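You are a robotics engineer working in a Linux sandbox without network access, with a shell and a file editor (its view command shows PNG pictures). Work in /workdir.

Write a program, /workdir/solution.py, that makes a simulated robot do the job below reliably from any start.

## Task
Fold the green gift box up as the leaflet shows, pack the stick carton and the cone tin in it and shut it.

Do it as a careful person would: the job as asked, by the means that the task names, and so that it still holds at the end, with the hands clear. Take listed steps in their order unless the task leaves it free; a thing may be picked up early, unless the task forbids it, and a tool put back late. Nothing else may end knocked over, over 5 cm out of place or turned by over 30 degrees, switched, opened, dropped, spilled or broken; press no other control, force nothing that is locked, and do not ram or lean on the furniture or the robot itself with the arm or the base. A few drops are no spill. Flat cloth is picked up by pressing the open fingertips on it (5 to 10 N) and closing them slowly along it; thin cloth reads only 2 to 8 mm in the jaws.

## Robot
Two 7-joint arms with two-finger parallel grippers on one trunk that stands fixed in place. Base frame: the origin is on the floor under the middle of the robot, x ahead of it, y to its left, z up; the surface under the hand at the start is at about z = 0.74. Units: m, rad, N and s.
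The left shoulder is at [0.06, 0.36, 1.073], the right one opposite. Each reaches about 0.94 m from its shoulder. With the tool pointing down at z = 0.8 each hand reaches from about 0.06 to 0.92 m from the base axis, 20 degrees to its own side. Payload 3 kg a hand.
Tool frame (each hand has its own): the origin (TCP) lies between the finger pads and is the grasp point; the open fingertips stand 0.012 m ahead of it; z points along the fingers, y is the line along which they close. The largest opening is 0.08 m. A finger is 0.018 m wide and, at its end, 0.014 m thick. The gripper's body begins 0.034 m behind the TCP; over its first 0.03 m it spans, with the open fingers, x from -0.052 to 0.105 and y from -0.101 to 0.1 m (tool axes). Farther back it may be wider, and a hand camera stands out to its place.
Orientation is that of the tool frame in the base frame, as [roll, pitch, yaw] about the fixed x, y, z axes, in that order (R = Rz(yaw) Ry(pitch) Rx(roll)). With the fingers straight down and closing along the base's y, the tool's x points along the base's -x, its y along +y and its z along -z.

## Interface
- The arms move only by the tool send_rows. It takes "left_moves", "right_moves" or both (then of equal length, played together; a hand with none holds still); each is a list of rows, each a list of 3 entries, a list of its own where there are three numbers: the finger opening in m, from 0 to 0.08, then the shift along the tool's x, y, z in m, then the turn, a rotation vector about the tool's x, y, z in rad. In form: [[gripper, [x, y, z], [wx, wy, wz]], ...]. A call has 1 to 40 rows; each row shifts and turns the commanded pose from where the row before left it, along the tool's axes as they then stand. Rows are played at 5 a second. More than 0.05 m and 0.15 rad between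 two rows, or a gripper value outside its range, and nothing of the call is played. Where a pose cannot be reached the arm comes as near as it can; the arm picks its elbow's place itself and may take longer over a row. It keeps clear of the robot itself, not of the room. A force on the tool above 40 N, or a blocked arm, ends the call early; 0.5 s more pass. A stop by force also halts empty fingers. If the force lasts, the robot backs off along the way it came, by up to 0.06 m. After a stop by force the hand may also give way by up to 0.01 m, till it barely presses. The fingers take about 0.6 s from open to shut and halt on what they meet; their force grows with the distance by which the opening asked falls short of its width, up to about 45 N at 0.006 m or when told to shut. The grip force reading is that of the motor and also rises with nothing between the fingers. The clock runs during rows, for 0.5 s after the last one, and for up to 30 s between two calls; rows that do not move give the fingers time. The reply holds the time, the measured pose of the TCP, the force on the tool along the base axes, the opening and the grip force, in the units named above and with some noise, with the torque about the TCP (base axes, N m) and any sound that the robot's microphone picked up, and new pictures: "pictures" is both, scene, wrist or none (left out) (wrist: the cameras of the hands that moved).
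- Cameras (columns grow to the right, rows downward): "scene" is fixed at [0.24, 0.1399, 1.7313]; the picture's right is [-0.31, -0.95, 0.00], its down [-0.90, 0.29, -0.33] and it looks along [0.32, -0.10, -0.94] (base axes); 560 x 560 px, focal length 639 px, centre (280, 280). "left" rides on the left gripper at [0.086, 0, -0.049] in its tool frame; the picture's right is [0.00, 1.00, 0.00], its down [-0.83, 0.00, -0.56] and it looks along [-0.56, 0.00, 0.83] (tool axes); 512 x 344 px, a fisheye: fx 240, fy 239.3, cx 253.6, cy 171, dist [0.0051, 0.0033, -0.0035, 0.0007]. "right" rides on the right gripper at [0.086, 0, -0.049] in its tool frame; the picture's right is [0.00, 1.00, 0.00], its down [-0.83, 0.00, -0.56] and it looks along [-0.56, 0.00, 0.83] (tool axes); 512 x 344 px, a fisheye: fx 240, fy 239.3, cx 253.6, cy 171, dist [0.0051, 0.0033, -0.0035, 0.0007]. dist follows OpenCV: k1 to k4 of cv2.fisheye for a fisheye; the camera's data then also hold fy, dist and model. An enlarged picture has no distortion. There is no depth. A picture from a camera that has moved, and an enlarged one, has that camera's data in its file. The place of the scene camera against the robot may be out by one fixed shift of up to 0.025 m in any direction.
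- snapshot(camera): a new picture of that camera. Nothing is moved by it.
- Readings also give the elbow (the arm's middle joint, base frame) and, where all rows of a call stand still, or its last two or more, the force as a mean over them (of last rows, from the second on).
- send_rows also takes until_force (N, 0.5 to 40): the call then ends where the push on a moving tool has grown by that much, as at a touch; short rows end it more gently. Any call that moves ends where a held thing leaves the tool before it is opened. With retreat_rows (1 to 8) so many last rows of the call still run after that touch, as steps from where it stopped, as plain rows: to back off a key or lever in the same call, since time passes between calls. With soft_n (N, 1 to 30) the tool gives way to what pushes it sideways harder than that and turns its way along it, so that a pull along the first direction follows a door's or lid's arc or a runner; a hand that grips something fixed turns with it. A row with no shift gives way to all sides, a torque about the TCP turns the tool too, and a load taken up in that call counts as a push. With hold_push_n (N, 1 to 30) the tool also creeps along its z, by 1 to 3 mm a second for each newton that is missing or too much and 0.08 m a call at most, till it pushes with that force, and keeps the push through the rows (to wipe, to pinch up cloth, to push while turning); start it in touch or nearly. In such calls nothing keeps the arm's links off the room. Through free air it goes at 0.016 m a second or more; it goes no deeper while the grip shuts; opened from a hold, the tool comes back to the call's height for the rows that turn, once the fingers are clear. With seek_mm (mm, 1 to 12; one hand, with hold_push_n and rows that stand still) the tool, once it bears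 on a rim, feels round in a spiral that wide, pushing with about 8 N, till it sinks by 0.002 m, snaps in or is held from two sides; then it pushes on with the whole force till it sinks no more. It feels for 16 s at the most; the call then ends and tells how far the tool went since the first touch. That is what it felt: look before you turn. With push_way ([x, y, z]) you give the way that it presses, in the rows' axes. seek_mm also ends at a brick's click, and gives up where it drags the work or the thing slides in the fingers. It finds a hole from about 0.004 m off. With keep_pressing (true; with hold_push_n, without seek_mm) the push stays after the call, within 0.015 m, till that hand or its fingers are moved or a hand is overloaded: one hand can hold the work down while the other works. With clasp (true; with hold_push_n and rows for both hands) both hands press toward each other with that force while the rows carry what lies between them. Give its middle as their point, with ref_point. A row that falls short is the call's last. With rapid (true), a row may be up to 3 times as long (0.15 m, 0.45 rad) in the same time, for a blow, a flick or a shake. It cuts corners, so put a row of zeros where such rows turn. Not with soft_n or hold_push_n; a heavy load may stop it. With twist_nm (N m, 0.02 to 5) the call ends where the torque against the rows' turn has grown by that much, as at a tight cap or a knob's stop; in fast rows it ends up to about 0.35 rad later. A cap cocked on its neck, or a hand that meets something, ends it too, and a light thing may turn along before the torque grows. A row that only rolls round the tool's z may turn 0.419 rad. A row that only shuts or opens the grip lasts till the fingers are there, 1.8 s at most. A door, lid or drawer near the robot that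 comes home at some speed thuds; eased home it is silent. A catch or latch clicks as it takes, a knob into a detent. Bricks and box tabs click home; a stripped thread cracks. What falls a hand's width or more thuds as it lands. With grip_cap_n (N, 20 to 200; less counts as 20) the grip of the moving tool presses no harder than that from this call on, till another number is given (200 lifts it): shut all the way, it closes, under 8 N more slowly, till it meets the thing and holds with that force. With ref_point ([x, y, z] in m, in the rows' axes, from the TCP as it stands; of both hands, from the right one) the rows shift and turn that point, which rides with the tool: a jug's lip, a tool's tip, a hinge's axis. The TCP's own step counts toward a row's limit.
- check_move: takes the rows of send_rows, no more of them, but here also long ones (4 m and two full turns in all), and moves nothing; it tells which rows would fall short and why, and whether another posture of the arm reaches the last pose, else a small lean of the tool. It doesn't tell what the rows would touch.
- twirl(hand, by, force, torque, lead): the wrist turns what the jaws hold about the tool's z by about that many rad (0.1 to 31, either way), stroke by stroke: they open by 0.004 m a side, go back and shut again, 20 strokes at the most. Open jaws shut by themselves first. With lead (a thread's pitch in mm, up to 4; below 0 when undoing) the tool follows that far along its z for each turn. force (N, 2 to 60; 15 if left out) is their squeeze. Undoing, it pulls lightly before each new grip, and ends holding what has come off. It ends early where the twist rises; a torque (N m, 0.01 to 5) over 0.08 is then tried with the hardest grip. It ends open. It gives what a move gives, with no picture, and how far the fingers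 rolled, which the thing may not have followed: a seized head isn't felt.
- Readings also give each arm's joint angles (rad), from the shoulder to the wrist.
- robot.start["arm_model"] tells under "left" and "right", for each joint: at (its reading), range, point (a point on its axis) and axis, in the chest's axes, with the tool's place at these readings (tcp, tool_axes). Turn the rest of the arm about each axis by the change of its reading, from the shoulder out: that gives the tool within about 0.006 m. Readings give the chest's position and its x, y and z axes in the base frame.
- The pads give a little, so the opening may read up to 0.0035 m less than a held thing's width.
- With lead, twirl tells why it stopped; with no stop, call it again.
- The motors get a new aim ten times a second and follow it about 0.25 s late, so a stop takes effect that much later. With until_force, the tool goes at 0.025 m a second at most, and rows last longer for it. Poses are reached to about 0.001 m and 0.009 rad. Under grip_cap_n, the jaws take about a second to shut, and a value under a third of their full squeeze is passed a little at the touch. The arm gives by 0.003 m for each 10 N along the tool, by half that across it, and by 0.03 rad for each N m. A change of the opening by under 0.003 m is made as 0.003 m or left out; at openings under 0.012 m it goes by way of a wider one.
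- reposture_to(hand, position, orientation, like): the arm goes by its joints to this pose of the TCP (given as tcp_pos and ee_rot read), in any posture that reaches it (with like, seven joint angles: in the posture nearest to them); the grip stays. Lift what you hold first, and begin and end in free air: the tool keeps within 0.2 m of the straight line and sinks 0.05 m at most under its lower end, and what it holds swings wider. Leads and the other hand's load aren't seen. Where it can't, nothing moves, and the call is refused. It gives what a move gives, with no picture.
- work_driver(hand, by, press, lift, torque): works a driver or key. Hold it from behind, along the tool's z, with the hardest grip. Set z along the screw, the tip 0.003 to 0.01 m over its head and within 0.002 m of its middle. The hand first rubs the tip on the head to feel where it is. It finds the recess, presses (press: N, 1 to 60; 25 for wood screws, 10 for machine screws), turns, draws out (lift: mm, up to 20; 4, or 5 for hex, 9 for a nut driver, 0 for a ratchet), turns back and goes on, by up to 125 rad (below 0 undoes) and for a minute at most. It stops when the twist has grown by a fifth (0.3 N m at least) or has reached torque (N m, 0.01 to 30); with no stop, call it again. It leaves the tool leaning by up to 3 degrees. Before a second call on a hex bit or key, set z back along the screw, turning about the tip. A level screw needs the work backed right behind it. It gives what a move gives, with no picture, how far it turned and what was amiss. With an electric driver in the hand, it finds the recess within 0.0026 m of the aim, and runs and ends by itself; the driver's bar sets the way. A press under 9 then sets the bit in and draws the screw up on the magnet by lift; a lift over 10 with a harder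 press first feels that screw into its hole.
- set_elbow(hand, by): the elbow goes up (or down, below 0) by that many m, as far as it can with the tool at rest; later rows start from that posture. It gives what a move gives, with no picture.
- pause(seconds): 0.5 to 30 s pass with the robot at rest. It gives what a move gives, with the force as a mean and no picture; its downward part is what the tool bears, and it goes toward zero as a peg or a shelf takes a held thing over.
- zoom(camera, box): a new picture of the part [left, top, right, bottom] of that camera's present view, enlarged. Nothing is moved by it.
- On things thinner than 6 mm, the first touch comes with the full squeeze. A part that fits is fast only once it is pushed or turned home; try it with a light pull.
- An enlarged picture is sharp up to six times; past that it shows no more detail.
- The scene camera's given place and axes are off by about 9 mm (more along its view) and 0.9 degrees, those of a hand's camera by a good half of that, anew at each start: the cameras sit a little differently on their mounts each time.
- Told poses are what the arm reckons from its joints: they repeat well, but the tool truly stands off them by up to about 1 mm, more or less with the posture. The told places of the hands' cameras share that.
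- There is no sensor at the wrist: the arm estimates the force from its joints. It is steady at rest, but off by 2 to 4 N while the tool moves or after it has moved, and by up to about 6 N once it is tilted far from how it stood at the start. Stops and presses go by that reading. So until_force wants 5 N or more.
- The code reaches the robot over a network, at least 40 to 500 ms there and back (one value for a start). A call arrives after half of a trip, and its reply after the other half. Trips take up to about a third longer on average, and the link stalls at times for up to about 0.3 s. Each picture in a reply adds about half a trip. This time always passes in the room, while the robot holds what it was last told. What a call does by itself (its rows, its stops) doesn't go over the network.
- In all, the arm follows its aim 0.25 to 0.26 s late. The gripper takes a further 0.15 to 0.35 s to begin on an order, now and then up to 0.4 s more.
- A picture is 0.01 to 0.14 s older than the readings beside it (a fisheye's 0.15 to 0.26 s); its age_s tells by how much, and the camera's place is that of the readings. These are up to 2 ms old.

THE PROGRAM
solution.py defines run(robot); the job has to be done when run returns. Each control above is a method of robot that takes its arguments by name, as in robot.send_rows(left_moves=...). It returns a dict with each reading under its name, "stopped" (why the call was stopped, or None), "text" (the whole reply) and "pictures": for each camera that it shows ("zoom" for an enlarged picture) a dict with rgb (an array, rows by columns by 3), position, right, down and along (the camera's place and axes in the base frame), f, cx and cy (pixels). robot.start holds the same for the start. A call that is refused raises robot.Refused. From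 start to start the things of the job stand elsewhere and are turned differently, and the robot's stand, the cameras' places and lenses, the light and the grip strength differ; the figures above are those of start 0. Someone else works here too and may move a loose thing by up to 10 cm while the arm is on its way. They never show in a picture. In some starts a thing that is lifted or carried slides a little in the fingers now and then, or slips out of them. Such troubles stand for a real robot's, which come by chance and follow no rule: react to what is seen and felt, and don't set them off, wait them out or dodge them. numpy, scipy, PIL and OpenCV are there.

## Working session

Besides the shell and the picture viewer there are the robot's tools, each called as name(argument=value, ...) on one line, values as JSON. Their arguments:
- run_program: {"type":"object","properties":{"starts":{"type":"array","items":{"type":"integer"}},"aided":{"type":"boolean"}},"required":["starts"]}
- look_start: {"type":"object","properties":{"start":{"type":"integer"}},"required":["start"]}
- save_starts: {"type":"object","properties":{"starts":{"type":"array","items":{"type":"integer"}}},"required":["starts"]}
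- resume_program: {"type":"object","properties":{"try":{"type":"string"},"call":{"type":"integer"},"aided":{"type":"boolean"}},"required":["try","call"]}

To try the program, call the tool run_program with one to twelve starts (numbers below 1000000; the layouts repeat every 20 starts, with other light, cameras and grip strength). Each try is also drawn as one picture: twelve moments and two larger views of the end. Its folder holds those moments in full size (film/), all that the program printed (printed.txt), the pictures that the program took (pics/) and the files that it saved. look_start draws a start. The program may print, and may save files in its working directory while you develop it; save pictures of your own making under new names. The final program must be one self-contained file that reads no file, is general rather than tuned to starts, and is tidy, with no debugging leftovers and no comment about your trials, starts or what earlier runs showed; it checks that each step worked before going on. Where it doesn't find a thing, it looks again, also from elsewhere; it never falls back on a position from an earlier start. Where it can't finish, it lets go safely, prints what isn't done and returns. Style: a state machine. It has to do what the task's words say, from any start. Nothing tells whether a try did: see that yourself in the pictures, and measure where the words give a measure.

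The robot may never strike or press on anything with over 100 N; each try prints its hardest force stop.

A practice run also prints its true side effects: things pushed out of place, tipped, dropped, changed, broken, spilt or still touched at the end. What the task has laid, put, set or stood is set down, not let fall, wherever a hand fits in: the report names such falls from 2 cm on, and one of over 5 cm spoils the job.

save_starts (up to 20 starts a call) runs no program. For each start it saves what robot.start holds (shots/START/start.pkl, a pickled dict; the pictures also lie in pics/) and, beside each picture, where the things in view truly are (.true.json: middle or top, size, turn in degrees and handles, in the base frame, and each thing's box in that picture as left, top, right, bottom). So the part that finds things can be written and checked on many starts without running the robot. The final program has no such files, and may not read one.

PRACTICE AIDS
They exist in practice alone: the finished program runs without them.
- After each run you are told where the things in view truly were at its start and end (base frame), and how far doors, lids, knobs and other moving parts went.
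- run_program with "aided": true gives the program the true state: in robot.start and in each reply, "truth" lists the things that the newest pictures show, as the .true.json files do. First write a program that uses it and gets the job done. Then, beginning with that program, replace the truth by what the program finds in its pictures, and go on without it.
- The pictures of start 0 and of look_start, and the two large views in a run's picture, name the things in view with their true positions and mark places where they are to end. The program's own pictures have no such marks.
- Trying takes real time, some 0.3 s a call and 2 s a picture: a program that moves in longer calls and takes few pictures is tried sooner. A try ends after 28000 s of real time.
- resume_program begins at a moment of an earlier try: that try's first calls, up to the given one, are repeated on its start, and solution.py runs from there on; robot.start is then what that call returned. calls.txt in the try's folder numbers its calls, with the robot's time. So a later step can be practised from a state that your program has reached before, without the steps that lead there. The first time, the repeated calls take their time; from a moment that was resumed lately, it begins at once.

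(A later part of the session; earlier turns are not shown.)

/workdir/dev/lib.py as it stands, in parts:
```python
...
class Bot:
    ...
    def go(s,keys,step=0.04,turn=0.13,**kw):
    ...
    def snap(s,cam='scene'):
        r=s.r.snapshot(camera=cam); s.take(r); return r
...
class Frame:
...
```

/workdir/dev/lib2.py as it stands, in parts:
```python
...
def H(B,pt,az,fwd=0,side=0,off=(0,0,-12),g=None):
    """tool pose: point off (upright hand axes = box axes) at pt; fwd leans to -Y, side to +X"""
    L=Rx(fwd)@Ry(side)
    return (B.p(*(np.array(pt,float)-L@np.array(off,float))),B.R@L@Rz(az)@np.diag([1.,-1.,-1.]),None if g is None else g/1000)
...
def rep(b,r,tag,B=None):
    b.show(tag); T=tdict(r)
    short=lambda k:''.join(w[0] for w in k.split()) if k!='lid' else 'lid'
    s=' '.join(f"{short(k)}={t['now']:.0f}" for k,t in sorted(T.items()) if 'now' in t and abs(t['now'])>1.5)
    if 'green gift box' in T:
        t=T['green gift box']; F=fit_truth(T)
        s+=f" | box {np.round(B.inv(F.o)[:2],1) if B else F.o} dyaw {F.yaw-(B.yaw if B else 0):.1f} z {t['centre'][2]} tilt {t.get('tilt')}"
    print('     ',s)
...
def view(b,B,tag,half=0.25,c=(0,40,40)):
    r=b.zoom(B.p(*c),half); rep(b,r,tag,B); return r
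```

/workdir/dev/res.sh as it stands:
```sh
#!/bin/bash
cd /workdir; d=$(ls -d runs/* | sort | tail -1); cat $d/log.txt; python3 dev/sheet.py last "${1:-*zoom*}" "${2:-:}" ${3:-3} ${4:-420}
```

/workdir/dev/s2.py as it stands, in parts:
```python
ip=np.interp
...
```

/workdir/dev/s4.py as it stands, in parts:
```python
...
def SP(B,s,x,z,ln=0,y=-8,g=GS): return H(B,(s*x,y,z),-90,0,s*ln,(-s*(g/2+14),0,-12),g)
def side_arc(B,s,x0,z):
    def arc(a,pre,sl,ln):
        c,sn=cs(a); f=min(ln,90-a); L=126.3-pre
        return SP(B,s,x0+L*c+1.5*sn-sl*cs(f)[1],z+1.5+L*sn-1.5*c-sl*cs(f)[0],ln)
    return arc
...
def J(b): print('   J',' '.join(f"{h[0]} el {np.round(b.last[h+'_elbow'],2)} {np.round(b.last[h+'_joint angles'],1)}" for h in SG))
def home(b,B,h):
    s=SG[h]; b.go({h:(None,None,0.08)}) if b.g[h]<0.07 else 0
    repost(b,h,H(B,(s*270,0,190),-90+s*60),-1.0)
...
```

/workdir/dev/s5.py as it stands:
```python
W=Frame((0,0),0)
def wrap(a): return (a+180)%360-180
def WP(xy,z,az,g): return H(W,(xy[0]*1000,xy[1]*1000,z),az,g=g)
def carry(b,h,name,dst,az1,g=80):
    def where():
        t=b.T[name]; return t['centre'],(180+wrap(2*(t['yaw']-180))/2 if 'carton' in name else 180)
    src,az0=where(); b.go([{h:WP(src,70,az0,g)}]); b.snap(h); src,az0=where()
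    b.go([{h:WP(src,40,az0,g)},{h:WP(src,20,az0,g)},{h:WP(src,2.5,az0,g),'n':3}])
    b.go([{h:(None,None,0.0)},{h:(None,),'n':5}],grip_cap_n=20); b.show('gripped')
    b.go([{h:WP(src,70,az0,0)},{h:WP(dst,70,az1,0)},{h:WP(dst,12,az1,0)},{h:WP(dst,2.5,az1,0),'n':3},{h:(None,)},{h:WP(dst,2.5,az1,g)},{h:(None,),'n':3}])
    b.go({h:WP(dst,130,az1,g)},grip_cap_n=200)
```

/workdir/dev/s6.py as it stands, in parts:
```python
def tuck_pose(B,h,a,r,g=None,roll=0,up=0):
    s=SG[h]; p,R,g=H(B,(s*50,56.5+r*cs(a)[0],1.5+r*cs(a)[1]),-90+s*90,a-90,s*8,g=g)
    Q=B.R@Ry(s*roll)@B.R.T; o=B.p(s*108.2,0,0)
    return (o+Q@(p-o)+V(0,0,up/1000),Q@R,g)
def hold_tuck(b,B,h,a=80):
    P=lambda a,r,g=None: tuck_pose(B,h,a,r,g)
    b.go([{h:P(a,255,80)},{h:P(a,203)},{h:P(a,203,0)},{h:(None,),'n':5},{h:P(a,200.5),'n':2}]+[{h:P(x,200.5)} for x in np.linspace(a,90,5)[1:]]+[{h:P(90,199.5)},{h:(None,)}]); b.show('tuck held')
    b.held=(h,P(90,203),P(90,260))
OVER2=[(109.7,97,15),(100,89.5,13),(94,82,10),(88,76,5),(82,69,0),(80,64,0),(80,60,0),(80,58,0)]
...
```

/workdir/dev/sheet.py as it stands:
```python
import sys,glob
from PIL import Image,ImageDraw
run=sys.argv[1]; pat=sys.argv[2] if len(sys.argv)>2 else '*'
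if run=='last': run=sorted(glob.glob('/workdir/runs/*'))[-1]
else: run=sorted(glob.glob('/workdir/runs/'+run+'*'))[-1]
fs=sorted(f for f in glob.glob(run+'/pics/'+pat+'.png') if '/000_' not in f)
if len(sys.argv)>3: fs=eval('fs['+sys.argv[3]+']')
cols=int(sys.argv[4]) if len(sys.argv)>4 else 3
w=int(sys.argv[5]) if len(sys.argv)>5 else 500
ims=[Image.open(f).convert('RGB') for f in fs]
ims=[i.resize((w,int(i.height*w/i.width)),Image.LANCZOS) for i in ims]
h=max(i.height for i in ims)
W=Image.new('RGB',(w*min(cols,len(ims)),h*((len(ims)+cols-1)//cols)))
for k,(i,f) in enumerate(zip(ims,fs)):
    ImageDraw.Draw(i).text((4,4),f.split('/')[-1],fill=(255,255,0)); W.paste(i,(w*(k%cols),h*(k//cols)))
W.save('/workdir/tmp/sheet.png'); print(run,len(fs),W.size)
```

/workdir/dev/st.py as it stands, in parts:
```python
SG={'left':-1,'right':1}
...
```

View /workdir/tmp/sheet.png

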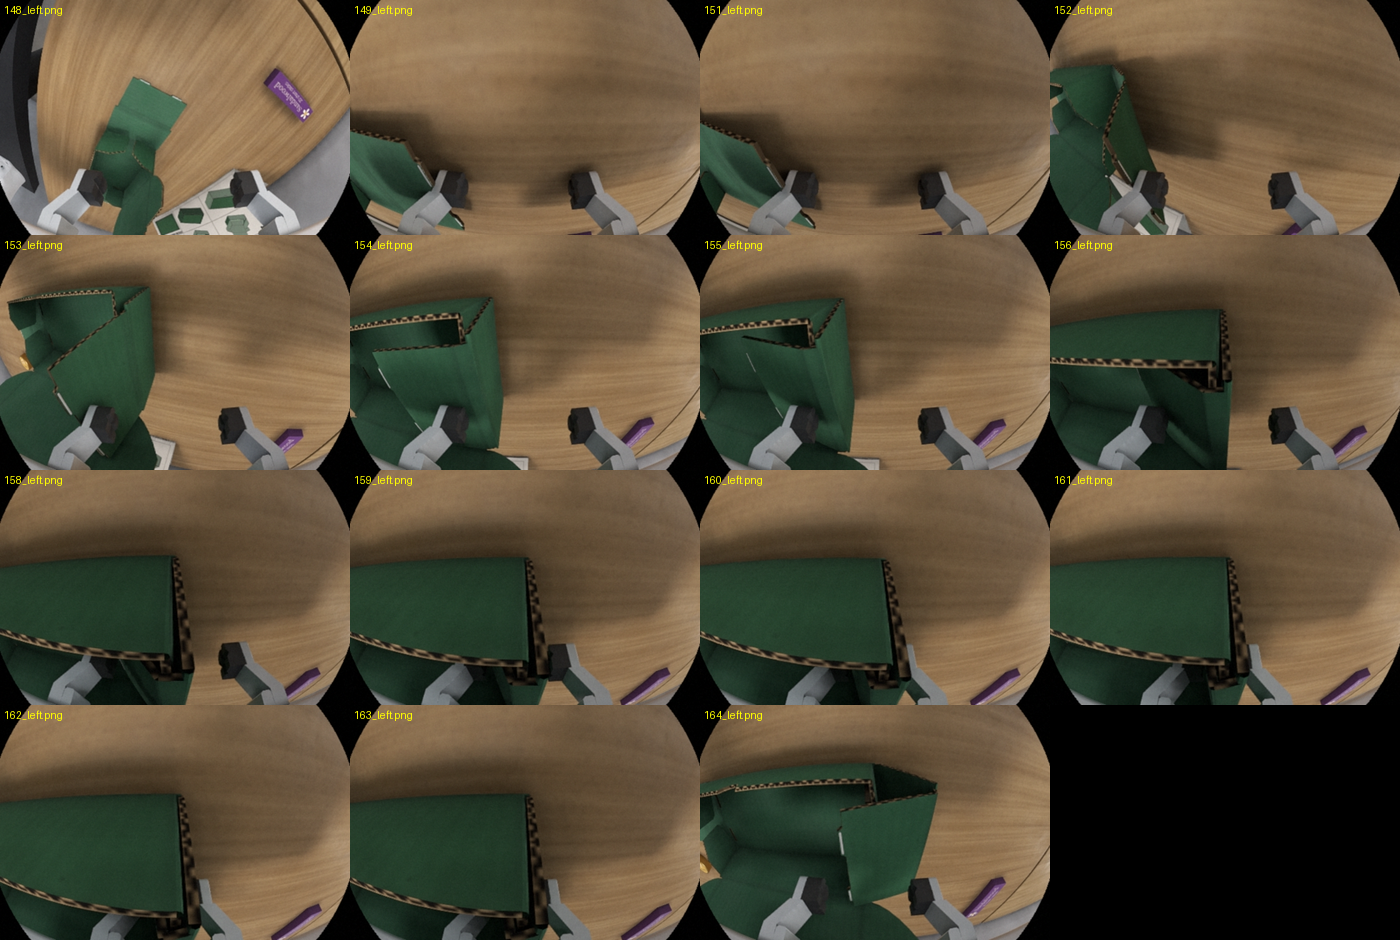

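```bash
cd /workdir/dev; cat s4.py model.py; cat ../runs/061*/log.txt; cat ../runs/061*/calls.txt | tail -22
```

```text
def hold_pose(B,h,z,g=None,x=60,w=88):
    s=SG[h]; return H(B,(s*x,-56.5-(z-1.5)*cs(w)[0],z),-90+s*90,90-w,s*20,g=g)
def hold(b,B,h,w=88,press=4):
    P=lambda z,g=None: hold_pose(B,h,z,g,w=w)
    b.go([{h:P(100,40)},{h:P(29)},{h:P(29,0),'n':1},{h:(None,),'n':4},{h:P(29-press),'n':3},{h:(None,)}]); b.show('hold')
    b.held=(h,P(29),P(110))
def unhold(b):
    h,P,Q=b.held; b.go([{h:P,'n':2},{h:(None,None,0.04)},{h:(None,),'n':3},{h:Q}])
GS=64
def SP(B,s,x,z,ln=0,y=-8,g=GS): return H(B,(s*x,y,z),-90,0,s*ln,(-s*(g/2+14),0,-12),g)
def side_arc(B,s,x0,z):
    def arc(a,pre,sl,ln):
        c,sn=cs(a); f=min(ln,90-a); L=126.3-pre
        return SP(B,s,x0+L*c+1.5*sn-sl*cs(f)[1],z+1.5+L*sn-1.5*c-sl*cs(f)[0],ln)
    return arc
OVER=[(105,112,15),(96,108,15),(85,102,14),(74,93,12),(65,80,9),(59,66,5),(58,52,2),(58,38,0),(58,28,0),(58,22,0)]
def side(b,B,h):
    s=SG[h]; P=lambda x,z,ln=0: SP(B,s,x,z,ln); o='left' if s>0 else 'right'; Q=(*b.cmd[o],0.0)
    up=lambda d: shift(Q,V(0,0,d/1000))
    b.go([{h:P(250,90)},{h:P(243,15),o:up(21)},{h:P(241,2),'n':3},{h:P(236,2)},{h:P(231.5,2),'n':4},{h:(None,)}]); rep(b,b.snap(h),'edge',B)
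    b.go([{h:P(230,2),o:up(4),'n':4},{o:up(-1),'n':2},{o:(None,)}]); b.show('down')
    arc=side_arc(B,s,108.2,0)
    def A(a): return arc(a,ip(a,[5,35,70],[4.5,5,1]),ip(a,[35,70],[9,12]),ip(a,[5,20,50,90],[0,20,20,15]))
    for S in ([5,6,7.5,9,11,13,16,19,22,26,30,34,38],[43,49,56,63,70,77,84,89]):
        b.go([{h:A(a)} for a in S+S[-1:]]); rep(b,b.snap(h),f'side {S[-1]}',B)
    for S in (OVER[:6],OVER[6:]):
        b.go([{h:P(*k),'step':0.01} for k in S+S[-1:]]); rep(b,b.snap(h),f'over {S[-1]}',B)
def squeeze(b,B,h):
    s=SG[h]
    G=lambda z,g: H(B,(s*105,-8,z),-90,g=g)
    b.go([{h:G(22,35)},{h:(None,),'n':3}]); rep(b,b.snap(h),'35',B)
    b.go([{h:G(22,14)},{h:(None,),'n':3}]); rep(b,b.snap(h),'14',B)
    b.go([{h:G(15,14),'n':4},{h:(None,)}]); rep(b,b.snap(h),'palm',B)
    b.go([{h:G(15,0)},{h:(None,),'n':4}]); rep(b,b.snap(h),'shut',B)
    b.go([{h:G(15,50)},{h:(None,),'n':3},{h:G(90,50)}]); rep(b,b.snap(h),'open',B)
def NP(B,s,x,y): return H(B,(s*x,y,122),-90+s*90,-6,s*28,(0,40,-12),80)
def nudge(b,B,h):
    s=SG[h]
    b.go([{h:NP(B,s,205,112)},{h:NP(B,s,138,112)},{h:NP(B,s,138,57),'step':0.012},{h:(None,)}]); rep(b,b.snap(h),'nudge',B)
    b.go([{h:NP(B,s,138,85),'n':2},{h:NP(B,s,215,70)}]); rep(b,b.snap(h),'nudged',B)
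def tilt(b,B,h,w):
    b.go([{h:hold_pose(B,h,25,0,w=w),'n':3},{h:(None,)}]); b.held=(h,hold_pose(B,h,29,w=w),hold_pose(B,h,110,w=w))
def drag(b,B,G,h,o,Po):
    b.go([{h:hold_pose(B,h,29.5,0),'n':2},{h:hold_pose(G,h,29.5,0),o:Po,'step':0.012},{h:hold_pose(G,h,25,0),'n':3},{h:(None,)}]); b.held=(h,hold_pose(G,h,29),hold_pose(G,h,110))
def wait_pose(B,h):
    s=SG[h]; return H(B,(s*250,40,130),-90+s*60,0,s*10,g=80)
def J(b): print('   J',' '.join(f"{h[0]} el {np.round(b.last[h+'_elbow'],2)} {np.round(b.last[h+'_joint angles'],1)}" for h in SG))
def home(b,B,h):
    s=SG[h]; b.go({h:(None,None,0.08)}) if b.g[h]<0.07 else 0
    repost(b,h,H(B,(s*270,0,190),-90+s*60),-1.0)
def swap(b,B,h):
    o='left' if h=='right' else 'right'; s=SG[h]
    unhold(b); b.go({o:shift(b.cmd[o],B.R@V(-s*0.10,-0.02,0.04))}); home(b,B,o)
    b.go([{h:H(B,(s*190,-70,140),-90+s*90,0,s*15,g=40)},{h:hold_pose(B,h,110,40)}]); hold(b,B,h); J(b)
def _mir(P,sx,sy): return [(sx*x,sy*y) for x,y in P]
_EAR=[(105,59.5),(153.5,59.5),(157,63),(157,99.5),(132,113.3),(105,115)]
_WING=[(97,120),(110.8,122.4),(123,129.7),(133,140),(141.3,151.7),(149.8,165.5),(149,201.5),(97,220)]
_TUCK=[(92.4,227.5),(92.4,257.6),(90.6,266.8),(85.4,274.6),(77.6,279.8),(68.4,281.6)]
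PANELS={'base':(None,None,None,[(-108.2,-56.5),(108.2,-56.5),(108.2,56.5),(-108.2,56.5)]),
 'fw':('base',(0,-56.5),(0,-1),[(-105,-56.5),(-105,-116.7),(-10.5,-116.7),(-7.4,-109.3),(0,-106.2),(7.4,-109.3),(10.5,-116.7),(105,-116.7),(105,-56.5)]),
 'bw':('base',(0,56.5),(0,1),[(-105,56.5),(105,56.5),(105,117.7),(-105,117.7)]),
 'lid':('bw',(0,117.7),(0,1),[(-97,117.7),(97,117.7),(97,227.5),(-97,227.5)]),
 'tf':('lid',(0,227.5),(0,1),_TUCK+_mir(_TUCK,-1,1)[::-1])}
for _n,_s in (('l',-1),('r',1)):
    PANELS[_n+'fe']=('fw',(_s*105,0),(_s,0),_mir(_EAR,_s,-1))
    PANELS[_n+'be']=('bw',(_s*105,0),(_s,0),_mir(_EAR,_s,1))
    PANELS[_n+'lw']=('lid',(_s*97,0),(_s,0),_mir(_WING,_s,1))
    PANELS[_n+'ow']=('base',(_s*108.2,0),(_s,0),_mir([(108.2,-57.8),(169.4,-57.8),(169.4,57.8),(108.2,57.8)],_s,1))
    PANELS[_n+'wt']=(_n+'ow',(_s*169.4,0),(_s,0),_mir([(169.4,-55),(176.1,-55),(176.1,55),(169.4,55)],_s,1))
    PANELS[_n+'iw']=(_n+'wt',(_s*176.1,0),(_s,0),_mir([(176.1,-53.8),(234.5,-50.7),(234.5,-38),(237.5,-38),(237.5,-20),(234.5,-20),(234.5,20),(237.5,20),(237.5,38),(234.5,38),(234.5,50.7),(176.1,53.8)],_s,1))
def placed(ang):
    T={'base':(np.eye(3),np.zeros(3))}
    for k,(par,o,d,_) in PANELS.items():
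        if par is None: continue
        Q=Rot.from_rotvec(np.radians(ang.get(k,0))*V(d[1],-d[0],0)).as_matrix(); o=V(*o,1.5); R,t=T[par]
        T[k]=(R@Q,R@(o-Q@o)+t)
    return T
[tuck held] t=297.1 l: e=[ 0.1 -0.5 -0.1] a=0.1 F=[ 1.3 -0.4  0.3] w=80.0 r: e=[ 0.6 -0.3  3. ] a=0.1 F=[ 0.5 -0.3  5.6] w=2.7 ey=-0.26
   J l el [0.09 0.36 1.4 ] [ 0.1 -0.2 -0.   2.6  0.   0.7 -1. ] r el [ 0.19 -0.26  1.36] [ 0.7  0.3 -0.1  2.1  0.2  0.7 -1.1]
[held] t=297.1 l: e=[ 0.1 -0.5 -0.1] a=0.1 F=[ 1.3 -0.4  0.3] w=80.0 r: e=[ 0.6 -0.3  3. ] a=0.1 F=[ 0.5 -0.3  5.6] w=2.7 ey=-0.26
      bw=90 fw=88 lbe=74 lfe=75 rbe=71 rfe=76 | box [-0.   0.7] dyaw 0.1 z 0.742 tilt 0
[edge] t=302.5 l: e=[ 0.5  0.9 -0.1] a=0.4 F=[0.2 1.8 0.2] w=63.6 r: e=[ 1.  -0.9 -0.3] a=0.3 F=[ 1.7  0.2 -0.1] w=2.7 ey=-0.27
      bw=88 fw=88 lbe=74 lfe=75 rbe=71 rfe=76 | box [2.8 0.3] dyaw 0.1 z 0.748 tilt 3
[down] t=305.1 l: e=[0.3 1.4 0. ] a=0.4 F=[-2.1  3.4 -0.4] w=63.2 r: e=[ 1.5 -1.9  3.4] a=0.2 F=[ 0.8 -3.5  6.6] w=2.7 ey=-0.26
      bw=89 fw=88 lbe=74 lfe=75 liw=3 low=5 lwt=3 rbe=71 rfe=76 | box [2.  0.6] dyaw 0.2 z 0.742 tilt 0
[side 38] t=309.1 l: e=[ 0.1  0.5 -0.2] a=0.5 F=[-0.4  0.6 -3.4] w=63.6 r: e=[ 1.5 -0.7  2.8] a=0.5 F=[ 1.7 -0.4  4.4] w=2.7 ey=-0.26
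      bw=86 fw=86 lbe=76 lfe=75 liw=11 low=27 lwt=12 lid=5 rbe=71 rfe=76 | box [0.3 0.4] dyaw 0.3 z 0.741 tilt 0
[side 89] t=312.0 l: e=[ 0.3  0.1 -0.2] a=0.2 F=[1.5 0.5 0. ] w=63.6 r: e=[ 1.2 -0.7  2.9] a=0.5 F=[ 0.6 -1.   5. ] w=2.7 ey=-0.26
      bw=87 fw=80 lbe=89 lfe=88 liw=6 low=83 lwt=7 lid=3 rbe=71 | box [ 0.3 -0.2] dyaw 0.1 z 0.741 tilt 0
[over (80, 64, 0)] t=315.6 l: e=[1.1 0.6 2.3] a=0.4 F=[-1.4  5.1  8. ] w=63.2 r: e=[ 1.2 -1.3  2.7] a=0.6 F=[ 1.3 -1.3  4.1] w=2.7 ey=-0.26
      bw=88 fw=81 lbe=90 lfe=92 liw=26 low=90 lwt=66 lid=3 rbe=71 | box [ 1.3 -0.3] dyaw 0.4 z 0.741 tilt 0
[over (80, 58, 0)] t=317.3 l: e=[ 1.4 -0.2  4.8] a=0.6 F=[-1.8  4.6 13.5] w=63.6 r: e=[ 1.1 -1.3  2.7] a=0.6 F=[ 0.9 -1.   3.9] w=2.7 ey=-0.26
      bw=88 fw=82 lbe=90 lfe=94 liw=32 low=90 lwt=78 lid=3 rbe=71 | box [ 1.3 -0.3] dyaw 0.4 z 0.741 tilt 0
[over (58, 40, 0)] t=319.7 l: e=[ 0.1 -0.1  0.2] a=0.4 F=[0.6 0.8 2.3] w=64.0 r: e=[ 1.2 -0.9  2.7] a=0.6 F=[ 0.9 -0.7  4.7] w=2.7 ey=-0.26
      bw=88 fw=84 lbe=89 lfe=92 liw=42 low=89 lwt=89 lid=2 rbe=71 rfe=76 | box [ 1.  -0.4] dyaw 0.2 z 0.741 tilt 0
[over (58, 24, 0)] t=321.6 l: e=[-0.2 -0.5 -0.7] a=0.3 F=[ 0.1 -1.2  1. ] w=64.0 r: e=[ 1.1 -0.3  2.9] a=0.6 F=[0.7 1.5 4.2] w=2.7 ey=-0.26
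      bw=88 fw=84 lbe=89 lfe=89 liw=54 low=88 lwt=91 lid=2 rbe=71 rfe=76 | box [ 0.  -0.4] dyaw 0.2 z 0.741 tilt 0
[35] t=323.4 l: e=[ 0.3 -0.2 -0.7] a=0.3 F=[-0.6 -3.3  0.8] w=35.5 r: e=[0.8 0.9 2.9] a=0.7 F=[0.4 2.9 5.1] w=2.7 ey=-0.26
      bw=88 fw=84 lbe=89 lfe=89 liw=68 low=89 lwt=91 lid=2 rbe=71 rfe=76 | box [-2.  -0.2] dyaw -0.4 z 0.742 tilt 0
[20] t=325.6 l: e=[ 0.2 -0.5 -0.2] a=0.2 F=[ 0.2 -3.1  1.8] w=21.1 r: e=[0.5 1.8 3.1] a=1.0 F=[1.  5.4 5.3] w=2.7 ey=-0.26
      bw=88 fw=84 lbe=89 lfe=89 liw=76 low=89 lwt=89 rbe=71 rfe=76 | box [-4.7 -0.3] dyaw -0.6 z 0.742 tilt 1
[14] t=327.7 l: e=[0.8 0.2 0. ] a=0.4 F=[ 0.6 -1.5  2.4] w=16.0 r: e=[0.5 1.4 2.8] a=0.6 F=[1.2 4.4 5.9] w=2.7 ey=-0.26
      bw=89 fw=84 lbe=89 lfe=89 liw=94 low=89 lwt=76 rbe=71 rfe=76 | box [-3.   0.2] dyaw -0.6 z 0.742 tilt 0
[palm] t=330.7 l: e=[ 1.5 -0.1  5.5] a=0.6 F=[-0.8  2.2 15.1] w=16.4 r: e=[-0.2  2.   2.9] a=0.6 F=[0.9 5.2 6. ] w=2.7 ey=-0.26
      bw=89 fw=84 lbe=90 lfe=89 liw=96 low=90 lwt=74 rbe=71 rfe=76 | box [-2.7  0.3] dyaw -0.4 z 0.741 tilt 0
[shut] t=333.1 l: e=[1.6 0.5 5.3] a=0.8 F=[-4.8  4.4 24.3] w=14.4 r: e=[-0.1  1.7  2.8] a=0.7 F=[0.4 3.2 5.9] w=2.7 ey=-0.26
      bw=89 fw=84 lbe=90 lfe=89 liw=100 low=89 lwt=73 rbe=71 rfe=76 | box [-2.7  0.3] dyaw -0.4 z 0.741 tilt 0
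[open] t=336.4 l: e=[-0.2  0.2 -1.5] a=0.2 F=[ 0.6  0.  -1.1] w=50.3 r: e=[0.8 0.5 2.9] a=0.5 F=[0.3 0.1 3.9] w=2.7 ey=-0.26
      bw=89 fw=84 lbe=86 lfe=82 liw=60 low=50 lwt=52 rbe=71 | box [-1.   0.7] dyaw -0.1 z 0.742 tilt 0
109 281.1 s send_rows
110 281.5 s snapshot
111 283.3 s send_rows
112 286.1 s reposture_to
113 289.1 s send_rows
114 290.8 s send_rows
115 297.1 s send_rows
116 297.4 s snapshot
117 302.5 s send_rows
118 305.1 s send_rows
119 309.1 s send_rows
120 312.0 s send_rows
121 315.6 s send_rows
122 317.3 s send_rows
123 319.7 s send_rows
124 321.6 s send_rows
125 323.4 s send_rows
126 325.6 s send_rows
127 327.7 s send_rows
128 330.7 s send_rows
129 333.1 s send_rows
130 336.4 s send_rows
```

```bash
cd /workdir/dev; sed -i 's/{t\[.now.\]:.0f}/{t["now"]:.1f}/' lib2.py; grep -n '1f}' lib2.py | head -3
cat > e31.py <<'E'
def run(robot):
    b=Bot(robot); b.strict=True; b.g['right']=0.0; b.g['left']=0.064; B=Frame((0.48,0.06),-90); h='left'; s=-1
    b.cmd['right']=tuck_pose(B,'right',90,199.5)[:2]; b.cmd['left']=SP(B,s,58,24)[:2]
    def M(tag,ks): rep(b,b.go(ks,pictures='wrist'),tag,B)
    G=lambda z,g,x=105,ln=0: H(B,(s*x,-8,z),-90,0,s*ln,g=g)
    try:
        M('35',[{h:G(24,35,100)},{h:(None,),'n':3}])
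        M('20',[{h:G(24,20,101)},{h:(None,),'n':3}])
        M('shut',[{h:G(24,0,103)},{h:(None,),'n':4}])
        M('loose',[{h:G(24,17,103)},{h:(None,),'n':4}])
        M('shut',[{h:G(24,0,104)},{h:(None,),'n':4}])
        M('lean',[{h:G(24,0,105,6),'n':3},{h:(None,),'n':2}])
        M('lean0',[{h:G(24,0,105,0),'n':3},{h:(None,),'n':2}])
        M('loose',[{h:G(24,13,104)},{h:(None,),'n':4}])
        M('palm',[{h:G(14,13,104),'n':6},{h:(None,)}])
        M('open',[{h:G(14,50)},{h:(None,),'n':3},{h:G(90,50)}])
    except Abort: view(b,B,'abort')
E
./mk.sh st.py s2.py s3.py s4.py s5.py s6.py e31.py
```

```text
26:    s=' '.join(f"{short(k)}={t["now"]:.1f}" for k,t in sorted(T.items()) if 'now' in t and abs(t['now'])>1.5)
29:        s+=f" | box {np.round(B.inv(F.o)[:2],1) if B else F.o} dyaw {F.yaw-(B.yaw if B else 0):.1f} z {t['centre'][2]} tilt {t.get('tilt')}"
```

resume_program(try="061_start3", call=124, aided=true)

```text
start 3: the program ran to its end; ended at 343 s after 10 calls; force stops 0; side effects: gift mailer flap is still touched; picture: runs/062_start3/film.png
truly, at the start (base frame, m): green gift box middle [0.414, 0.024, 0.741], turned -93.0 degrees; stick carton middle [0.451, 0.382, 0.749], turned -108.0 degrees; green gift box inside top [0.418, 0.023, 0.743], turned -93.0 degrees; cone tin middle [0.603, -0.231, 0.749], turned 101.0 degrees; green gift box right lid wing middle [0.581, -0.104, 0.741], turned to 0.0 degrees (shut 90.0, open 0.0); green gift box right back ear middle [0.493, -0.11, 0.741], turned to 0.0 degrees (shut 90.0, open 0.0); green gift box right outer wall middle [0.407, -0.115, 0.741], turned to 0.0 degrees (shut 90.0, open 0.0); green gift box right wall top middle [0.405, -0.149, 0.741], turned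 to 0.0 degrees (shut 90.0, open 0.0); green gift box lid middle [0.586, 0.015, 0.741], turned to -0.0 degrees (shut 90.0, open 0.0); green gift box back wall middle [0.501, 0.019, 0.741], turned to -0.0 degrees (shut 90.0, open 0.0); green gift box right inner wall middle [0.404, -0.182, 0.741], turned to 0.0 degrees (shut 90.0, open 0.0); green gift box tuck flap middle [0.668, 0.011, 0.741], turned to -0.0 degrees (shut 90.0, open 0.0); green gift box left lid wing middle [0.593, 0.134, 0.741], turned to 0.0 degrees (shut 90.0, open 0.0); green gift box left back ear middle [0.506, 0.149, 0.741], turned to 0.0 degrees (shut 90.0, open 0.0); leaflet middle [0.818, -0.014, 0.873], turned -94.0 degrees; green gift box left inner wall middle [0.424, 0.23, 0.741], turned to 0.0 degrees (shut 90.0, open 0.0)
truly, at the end (base frame, m): green gift box middle [0.48, 0.06, 0.742], turned -90.0 degrees; stick carton middle [0.699, 0.421, 0.749], turned 179.0 degrees; green gift box inside top [0.484, 0.06, 0.743], turned -90.0 degrees; cone tin middle [0.603, -0.231, 0.749], turned 101.0 degrees; green gift box left wall top middle [0.481, 0.166, 0.803], turned to 81.4 degrees (shut 90.0, open 0.0); green gift box tuck flap middle [0.538, 0.06, 0.939], turned to -0.1 degrees (shut 90.0, open 0.0); green gift box left inner wall middle [0.481, 0.162, 0.774], turned to 97.8 degrees (shut 90.0, open 0.0); green gift box left outer wall middle [0.481, 0.169, 0.772], turned to 89.6 degrees (shut 90.0, open 0.0); green gift box left lid wing middle [0.538, 0.18, 0.858], turned to -0.1 degrees (shut 90.0, open 0.0); green gift box left front ear middle [0.448, 0.166, 0.772], turned to 89.5 degrees (shut 90.0, open 0.0); green gift box lid middle [0.538, 0.06, 0.857], turned to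 1.3 degrees (shut 90.0, open 0.0); green gift box right lid wing middle [0.538, -0.059, 0.858], turned to 0.1 degrees (shut 90.0, open 0.0); green gift box front wall middle [0.423, 0.06, 0.772], turned to 87.9 degrees (shut 90.0, open 0.0); green gift box back wall middle [0.537, 0.06, 0.772], turned to 88.8 degrees (shut 90.0, open 0.0); green gift box right back ear middle [0.513, -0.053, 0.771], turned to 71.1 degrees (shut 90.0, open 0.0); green gift box right front ear middle [0.447, -0.051, 0.772], turned to 75.6 degrees (shut 90.0, open 0.0)
truly, parts that move: green gift box right lid wing turns from 90 (shut) to 0 (open) degrees: 0 at the start, 0 to 0.1 on the way, 0.1 at the end; green gift box right back ear turns from 90 (shut) to 0 (open) degrees: 0 at the start, 0 to 71.3 on the way, 71.1 at the end; green gift box right outer wall turns from 90 (shut) to 0 (open) degrees: 0 at the start, 0 to 0.7 on the way, 0.4 at the end; green gift box right wall top turns from 90 (shut) to 0 (open) degrees: 0 at the start, 0 to 0.2 on the way, 0.2 at the end; green gift box lid turns from 90 (shut) to 0 (open) degrees: -0 at the start, -0.1 to 5.4 on the way, 1.3 at the end; green gift box back wall turns from 90 (shut) to 0 (open) degrees: -0 at the start, -0 to 89.6 on the way, 88.8 at the end; green gift box right inner wall turns from 90 (shut) to 0 (open) degrees: 0 at the start, 0 to 0.1 on the way, 0.1 at the end; green gift box tuck flap turns from 90 (shut) to 0 (open) degrees: -0 at the start, -1.3 to 0.7 on the way, -0.1 at the end
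```

```bash
cd /workdir/dev; ./res.sh '*left' : 4 350
```

```text
[35] t=323.4 l: e=[ 0.   0.1 -0.9] a=0.3 F=[ 0.4 -1.6  1.1] w=35.5 r: e=[0.9 0.6 2.9] a=0.5 F=[1.1 3.3 5. ] w=2.7 ey=-0.26
      bw=88.3 fw=84.2 lfe=89.3 liw=63.2 low=88.7 lwt=91.2 lid=2.0 rbe=71.2 rfe=75.7 | box [-1.4 -0.4] dyaw -0.3 z 0.742 tilt 0
[20] t=325.3 l: e=[ 0.1  0.2 -0.9] a=0.4 F=[-2.  -1.8 -0.7] w=21.1 r: e=[0.9 0.7 2.9] a=0.6 F=[1.  3.1 5. ] w=2.7 ey=-0.26
      bw=88.4 fw=84.2 lfe=89.3 liw=74.6 low=89.0 lwt=89.4 lid=1.9 rbe=71.2 rfe=75.7 | box [-1.4  0. ] dyaw -0.5 z 0.742 tilt 0
[shut] t=327.3 l: e=[0.3 1.7 0.2] a=0.1 F=[0.5 1.8 1.5] w=9.0 r: e=[ 1.2 -0.7  2.8] a=0.6 F=[ 1.8 -0.6  5.5] w=2.7 ey=-0.26
      bw=88.0 fw=84.2 lfe=89.6 liw=105.6 low=90.0 lwt=74.6 lid=2.7 rbe=71.1 rfe=75.6 | box [0.4 0.8] dyaw 0.1 z 0.741 tilt 0
[loose] t=330.0 l: e=[0.2 1.8 0.2] a=0.1 F=[ 2.3 -0.9 -1. ] w=17.2 r: e=[ 1.2 -0.4  2.8] a=0.6 F=[ 1.6 -0.4  6.6] w=2.7 ey=-0.26
      bw=88.2 fw=84.2 lfe=89.5 liw=103.5 low=89.7 lwt=75.6 lid=2.4 rbe=71.1 rfe=75.6 | box [-0.   0.4] dyaw -0.2 z 0.741 tilt 0
[shut] t=332.0 l: e=[ 0.   0.9 -0.2] a=0.1 F=[1.7 1.5 2.1] w=9.4 r: e=[ 1.2 -0.4  2.8] a=0.6 F=[ 1.6 -0.1  5.7] w=2.7 ey=-0.26
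      bw=88.3 fw=84.2 lfe=89.6 liw=103.5 low=90.0 lwt=76.8 lid=2.2 rbe=71.1 rfe=75.6 | box [-0.   0.2] dyaw 0.0 z 0.741 tilt 0
[lean] t=334.1 l: e=[ 0.5 -0.1  0.2] a=1.3 F=[-0.1 -0.1  4.4] w=9.7 r: e=[1.  0.4 2.8] a=0.6 F=[0.6 2.7 5.1] w=2.7 ey=-0.26
      bw=88.3 fw=84.2 lfe=89.5 liw=109.2 low=89.9 lwt=70.9 lid=2.2 rbe=71.1 rfe=75.6 | box [-1.   0.4] dyaw -0.2 z 0.741 tilt 0
[lean0] t=336.1 l: e=[ 0.1  1.  -0.3] a=0.2 F=[0.8 0.6 2. ] w=9.0 r: e=[0.9 0.4 2.8] a=0.6 F=[0.5 2.7 5.1] w=2.7 ey=-0.26
      bw=88.4 fw=84.2 lfe=89.5 liw=102.7 low=89.8 lwt=77.7 lid=2.0 rbe=71.1 rfe=75.6 | box [-1.   0.2] dyaw 0.0 z 0.742 tilt 0
[loose] t=338.1 l: e=[-0.3  0.3 -0.7] a=0.2 F=[ 0.5  0.2 -0.9] w=13.3 r: e=[1.  0.1 2.8] a=0.6 F=[0.5 2.5 4.2] w=2.7 ey=-0.26
      bw=88.5 fw=84.2 lfe=89.5 liw=101.8 low=89.6 lwt=77.3 lid=1.9 rbe=71.1 rfe=75.6 | box [-0.6  0.2] dyaw -0.1 z 0.742 tilt 0
NOTE heard: click, click
[palm] t=340.6 l: e=[ 1.  -0.3  4.5] a=0.7 F=[-4.4  0.6 11.9] w=13.3 r: e=[ 0.8 -0.1  2.8] a=0.6 F=[0.4 1.6 5.4] w=2.7 ey=-0.26
      bw=88.6 fw=87.6 lfe=89.8 liw=98.0 low=90.3 lwt=81.2 lid=1.8 rbe=71.1 rfe=75.6 | box [-0.2  0.2] dyaw 0.0 z 0.741 tilt 0
[open] t=342.8 l: e=[-0.2  0.6 -1.2] a=0.2 F=[ 1.1  0.6 -2. ] w=49.9 r: e=[ 1.  -0.1  2.8] a=0.6 F=[ 1.5 -0.8  6.2] w=2.7 ey=-0.26
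      bw=88.8 fw=87.9 lfe=89.5 liw=97.8 low=89.6 lwt=81.4 rbe=71.1 rfe=75.6 | box [-0.2  0.4] dyaw -0.2 z 0.742 tilt 0
/workdir/runs/062_start3 11 (1400, 705)
```

View /workdir/tmp/sheet.png

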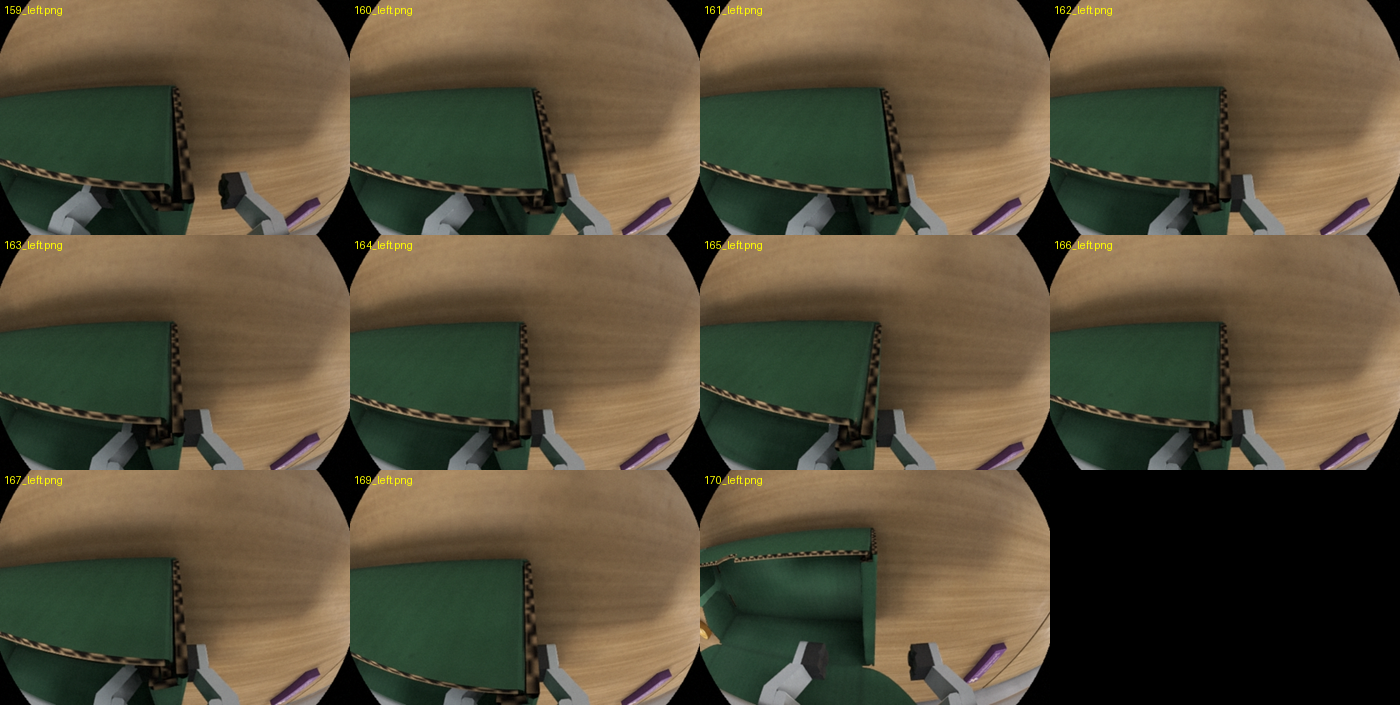

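```bash
cd /workdir/dev; cat s2.py s3.py s5.py; tail -5 ../runs/062*/calls.txt
```

```text
ip=np.interp
def err(b,B,h): return B.R.T@(b.pose(h)[0]-b.cmd[h][0])*1000
def table(b,B,P,z=-1.5):
    b.go([P(10),{**P(2.5),'n':2},{**P(z),'n':4},P(z)])
    return {h:z+err(b,B,h)[2] for h in P(0) if h in SG}
def edge_arc(P,y0,z,u,L):
    def arc(a,pre,sl=0,ln=0):
        c,s=cs(a); f=min(ln,90-a)
        return P(y0+u*((L-pre)*c+1.5*s-sl*cs(f)[1]),z+1.5+(L-pre)*s-1.5*c-sl*cs(f)[0],ln)
    return arc
def FP(B): return lambda y,z,ln=0: H(B,(0,y,z),-90,ln,0,(0,9,-12),26)
def engage(b,B,z,y=-116.7):
    h='left'; P=FP(B)
    b.go([{h:P(y-4,z+0.4)},{h:P(y+3,z),'n':6},{h:(None,)}]); e=err(b,B,h); print('edge z %.1f e'%z,e,b.F(h))
    return y+3+e[1]+116.7
def crease_back(b,B):
    h='left'; P=FP(B)
    b.go([{'right':H(B,(120,70,140),0,g=70),h:P(-135,120)},{'right':H(B,(0,70,70),90,-25,g=70),h:P(-123,30)}])
    pin(b,B,'right',(0,70),90,fwd=-25,g=70,high=0,depth=11,bias=(0,-4))
    z=table(b,B,lambda z:{h:P(-121.5,z)})[h]-0.1
    dy=engage(b,B,z)
    def arc(a,pre):
        f=ip(a,[0,22,30,45],[0,9,10,10]); E=V(56.5+dy,z+1.5)+113*V(-cs(a)[0],cs(a)[1])+(60.2-pre)*V(-cs(a+f)[0],cs(a+f)[1])-1.5*V(cs(a+f)[1],cs(a+f)[0])
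        return P(*E,ip(a,[12,45],[0,20]))
    for S in ([0,0.3,0.8,1.5,2.5,4,6,8,10,12.5,15,17.5,20,22.5,25,28,31,34,37],[40,44,48,52]):
        b.go([{h:arc(a,ip(a,[0,8,35,50],[3,4.3,4.3,4.3]))} for a in S+S[-1:]]); view(b,B,f'base {S[-1]}',c=(0,0,50))
    b.go([{h:arc(44,2)},{h:arc(36,0)},{h:arc(28,-6)},{h:P(-135,90,10)}]); view(b,B,'let go',c=(0,0,50))
    unpin(b,50); view(b,B,'unpinned',c=(0,40,50))
    return z
def stepA(b,B,z):
    h='left'; L=60.2; P=FP(B)
    b.go([{'right':H(B,(0,14,60),90,-26,g=70)}])
    pin(b,B,'right',(0,14),90,fwd=-26,g=70,high=0,depth=11,bias=(0,-4))
    B,r=look(b); rep(b,r,'pinned',B); P=FP(B)
    b.go([{h:P(-123,10)},{h:P(-122,z+2),'n':2}])
    arc=edge_arc(P,-56.5+engage(b,B,z),z,-1,L)
    b.go([{h:arc(a,ip(a,[0,15],[3.5,5]),0,ip(a,[7,39],[0,12]))} for a in (0,1,2.5,4.5,7,10,13,16,20,24,28,32,36,39,39)]); view(b,B,'first')
    b.go([{h:arc(30,3,0,9)},{h:arc(18,0,0,4)},{h:arc(12,-4,0,4)},{h:P(-130,20,4)}])
    unpin(b,12); stepA2(b,B,z,arc)
def stepA2(b,B,z,arc):
    h='left'; P=FP(B)
    pin(b,B,'right',(0,32),90,fwd=-26,g=70,high=0,depth=8,bias=(0,-1.5))
    def arc2(a): return arc(a,ip(a,[11,20,45,70],[1.5,3,3,0]),ip(a,[35,70],[8,12]),ip(a,[12,50,90],[0,24,32]))
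    b.go([{h:P(-122,z+4,2)},{h:arc(11,-3,8)},{h:arc(11,0,8)},{h:arc2(11),'n':2}]+[{h:arc2(a)} for a in [13,16,20,25,30,36,43,51,60,70,81,92,103,113,122,129,134,137,140,143,143]]); rep(b,b.snap(h),'143',B)
    b.go([{h:arc2(a)} for a in (146,149,151,151)]); rep(b,b.snap(h),'151',B)
    b.r.pause(seconds=25); rep(b,b.snap(h),'held',B)
    b.go([{h:arc2(a)} for a in (140,125,110,95,80,70)]+[{h:P(-95,55,22)},{h:P(-100,130,10)}])
    unpin(b,110); view(b,B,'A rest')
def repost(b,h,P,j7=0.0):
    s=SG[h]; r=b.r.reposture_to(hand=h,position=P[0].tolist(),orientation=Rot.from_matrix(P[1]).as_euler('xyz').tolist(),like=[0.1,0.3,0.0,2.3,0.0,0.5,j7])
    b.last=r; b.sync(h); print('repost',b.notes(r),np.round(r[h+'_joint angles'],1),np.round(r[h+'_elbow'],2))
def stepB(b,B):
    h='right'; X=20
    P=lambda y,z,ln=0,g=70: H(B,(X,y,z),90,-ln,0,(0,-9,-12),g)
    b.go([{h:P(200,170)},{h:P(282,110)},{h:P(282,42)}])
    repost(b,'left',H(B,(-203,0,130),-180,g=72),-1.5)
    pin(b,B,'left',(-203,0),-180,g=72,high=45,depth=8,z0=3,bias=(0,1.5))
    B,r=look(b,h); rep(b,r,'pinned',B)
    def K(a,r):
        l=ip(r,[61,130,200],[0,6,9.5]); return V(56.5,1.5)+min(r,61.2)*V(*cs(a))+max(r-61.2,0)*V(*cs(a+l))+1.5*V(cs(a+l)[1],-cs(a+l)[0])
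    def edge(a):
        ln=ip(a,[16,24,50,70],[0,8,28,42]); l=ip(a,[18,45],[0,9]); E=V(56.5,1.5)+61.2*V(*cs(a))+163.9*V(*cs(a+l))+1.5*V(cs(a+l)[1],-cs(a+l)[0]); f=min(ln,90-a-l)
        return P(*(E-ip(a,[25,55],[24,15])*V(cs(f)[1],cs(f)[0])),ln)
    T=lambda a,r,ln: {h:P(*K(a,r),ln)}
    b.go([{h:edge(a)} for a in range(16,65,3)]); rep(b,b.snap(h),'64',B)
    b.go([T(a,210,ip(a,[64,72],[38,42])) for a in range(68,105,4)]+[T(104+(210-r)/40,r,42) for r in range(195,40,-15)]); rep(b,b.snap(h),'108',B)
    for S in ([(114,48,40),(121,48,38),(128,48,37),(134,48,36),(139,48,36),(142,48,36),(145,48,36)],[(148,48,36),(151,48,36),(154,48,36),(156,48,36)]):
        b.go([T(*k) for k in S+S[-1:]]); rep(b,b.snap(h),f'B {S[-1]}',B)
    b.r.pause(seconds=15)
    b.go([T(140,48,36),T(120,48,38),T(100,48,43),{h:P(110,50,45)},{h:P(170,60,30)}])
    unpin(b,90); view(b,B,'unpinned',c=(0,60,80))
EAR={1:(80,[[20,-14,30,32,43],[5,-8,30,30,40],[-35,-6,38,32,38],[-45,-8,43,27,35]]),-1:(0,[[-75,14,22,31,36],[-75,14,22,31,36],[-77,7,22,29,37],[-78,2,23,29,35]])}
def ear_pose(B,s,u,e,w=80):
    g,K=EAR[u]; az,fwd,side,zt,rho=[ip(e,[-28,0,65,132],k) for k in np.array(K).T]
    R=Rx(fwd)@Ry(s*side)@Rz(-90+s*(az+90))@np.diag([1.,-1.,-1.])
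    n=V(0,-u*cs(w)[1],cs(w)[0]); X=V(s,0,0); c,sn=cs(e)
    D=X*c+n*sn; N=X*sn-n*c
    sup=9*abs(N@R[:,0])+(7 if g else 14)*abs(N@R[:,1])
    t=V(s*105,u*(56.5+zt*cs(w)[0]),0)+rho*D+(1.5+sup)*N; t[2]=zt
    return (B.p(*(t-12*R[:,2]+(s*(g/2+7)*R[:,1] if g else 0))),B.R@R,g/1000)
def out(P,d): return (P[0]-P[1][:,2]*d/1000,)+tuple(P[1:])
def ear(b,B,h,u,w=84):
    s=SG[h]; E=lambda e: ear_pose(B,s,u,e,w)
    b.go([{h:out(E(-25),110)},{h:out(E(-20),30)},{h:E(-18)},{h:E(-5)}])
    b.go([{h:E(e)} for e in (3,10,18,28,40,40)]); rep(b,b.snap(h),f'ear {u} 40',B)
    b.go([{h:E(e)} for e in (53,67,82,96,110,121,129,134,134,134)]); rep(b,b.snap(h),f'ear {u} 134',B)
    b.r.pause(seconds=2)
    b.go([{h:E(e)} for e in (115,95,75,55,40)]+[{h:out(E(40),100)}])
def ears_side(b,B,h):
    s=SG[h]; o='left' if s>0 else 'right'
    pin(b,B,o,(-s*65,10),-90 if s>0 else -97,g=70,high=0,depth=8)
    ear(b,B,h,1)
    unpin(b,5); rep(b,b.snap(h),'back ear',B)
    pin(b,B,o,(-s*65,-41) if s>0 else (0,-41),-90,g=70,high=0,depth=8)
    ear(b,B,h,-1)
    unpin(b,100); view(b,B,'ears')
W=Frame((0,0),0)
def wrap(a): return (a+180)%360-180
def WP(xy,z,az,g): return H(W,(xy[0]*1000,xy[1]*1000,z),az,g=g)
def carry(b,h,name,dst,az1,g=80):
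    def where():
        t=b.T[name]; return t['centre'],(180+wrap(2*(t['yaw']-180))/2 if 'carton' in name else 180)
    src,az0=where(); b.go([{h:WP(src,70,az0,g)}]); b.snap(h); src,az0=where()
    b.go([{h:WP(src,40,az0,g)},{h:WP(src,20,az0,g)},{h:WP(src,2.5,az0,g),'n':3}])
    b.go([{h:(None,None,0.0)},{h:(None,),'n':5}],grip_cap_n=20); b.show('gripped')
    b.go([{h:WP(src,70,az0,0)},{h:WP(dst,70,az1,0)},{h:WP(dst,12,az1,0)},{h:WP(dst,2.5,az1,0),'n':3},{h:(None,)},{h:WP(dst,2.5,az1,g)},{h:(None,),'n':3}])
    b.go({h:WP(dst,130,az1,g)},grip_cap_n=200)
130 334.1 s send_rows
131 336.1 s send_rows
132 338.1 s send_rows
133 340.6 s send_rows
134 342.8 s send_rows
```

```bash
cd /workdir/dev; cat > s7.py <<'E'
def lock(b,B,h,deep=10):
    s=SG[h]
    def M(tag,ks): rep(b,b.go(ks,pictures='wrist'),tag,B)
    G=lambda z,g,x=105,ln=0: H(B,(s*x,-8,z),-90,0,s*ln,g=g)
    M('20',[{h:G(24,35,100)},{h:(None,),'n':2},{h:G(24,20,101)},{h:(None,),'n':2}])
    M('shut',[{h:G(24,0,103)},{h:(None,),'n':4}])
    M('loose',[{h:G(24,13,104)},{h:(None,),'n':4}])
    M('palm',[{h:G(14,13,104),'n':6},{h:(None,)}])
    M('palm2',[{h:G(deep,13,104),'n':4},{h:(None,)}])
    M('open',[{h:G(20,50)},{h:(None,),'n':3},{h:G(90,50)}])
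def side3(b,B,h):
    s=SG[h]; P=lambda x,z,ln=0: SP(B,s,x,z,ln); o='left' if s>0 else 'right'; T=lambda r,roll=0,up=0: tuck_pose(B,o,90,r,0,roll,up)
    def M(tag,ks): rep(b,b.go(ks,pictures='wrist'),tag,B)
    M('edge',[{h:P(250,90)},{h:P(245,15),o:T(203,3,2)},{h:P(242,2),'n':3},{h:P(236,2)},{h:P(231.5,2),'n':4},{h:(None,)}])
    M('down',[{h:P(230,2),o:T(203),'n':4},{o:T(199.5),'n':2},{o:(None,)}])
    arc=side_arc(B,s,108.2,0)
    def A(a): return arc(a,ip(a,[5,35,70],[4.5,5,1]),ip(a,[35,70],[9,12]),ip(a,[5,20,50,90],[0,20,20,15]))
    for S in ([5,6,7.5,9,11,13,16,19,22,26,30,34,38],[43,49,56,63,70,77,84,89]): M(f'side {S[-1]}',[{h:A(a)} for a in S+S[-1:]])
    for S in (OVER2[:6],OVER2[6:],[(70,55,0),(62,50,0),(58,40,0)],[(58,28,0),(58,24,0)]):
        M(f'over {S[-1]}',[{h:P(*k),'step':0.006} for k in S+S[-1:]])
def let_tuck(b,B,h):
    b.go([{h:tuck_pose(B,h,90,203),'n':2},{h:(None,None,0.08)},{h:(None,),'n':3},{h:tuck_pose(B,h,90,260)}])
E
cat > e32.py <<'E'
def run(robot):
    b=Bot(robot); b.strict=True; b.g['right']=0.0; b.g['left']=0.05; B=Frame((0.48,0.06),-90); h='left'; s=-1
    b.cmd['right']=tuck_pose(B,'right',90,199.5)[:2]
    def M(tag,ks): rep(b,b.go(ks,pictures='wrist'),tag,B)
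    G=lambda z,g,x=105,ln=0: H(B,(s*x,-8,z),-90,0,s*ln,g=g)
    try:
        M('palm',[{h:G(24,30,104)},{h:G(14,30,104),'n':6},{h:(None,)}])
        M('palm2',[{h:G(10,30,104),'n':4},{h:(None,)}])
        M('open',[{h:G(20,50)},{h:(None,),'n':3},{h:G(90,50)}])
        let_tuck(b,B,'right'); b.go({'right':H(B,(200,0,260),-30,g=80)}); home(b,B,'right')
        b.go({'left':H(B,(-120,-30,260),-150,0,-10,g=80)}); hold_tuck(b,B,'left',88); J(b); rep(b,b.snap('right'),'held',B)
        side3(b,B,'right'); lock(b,B,'right'); J(b)
        let_tuck(b,B,'left'); view(b,B,'done')
    except Abort: view(b,B,'abort')
E
./mk.sh st.py s2.py s3.py s4.py s5.py s6.py s7.py e32.py
```

```text
(no output)
```

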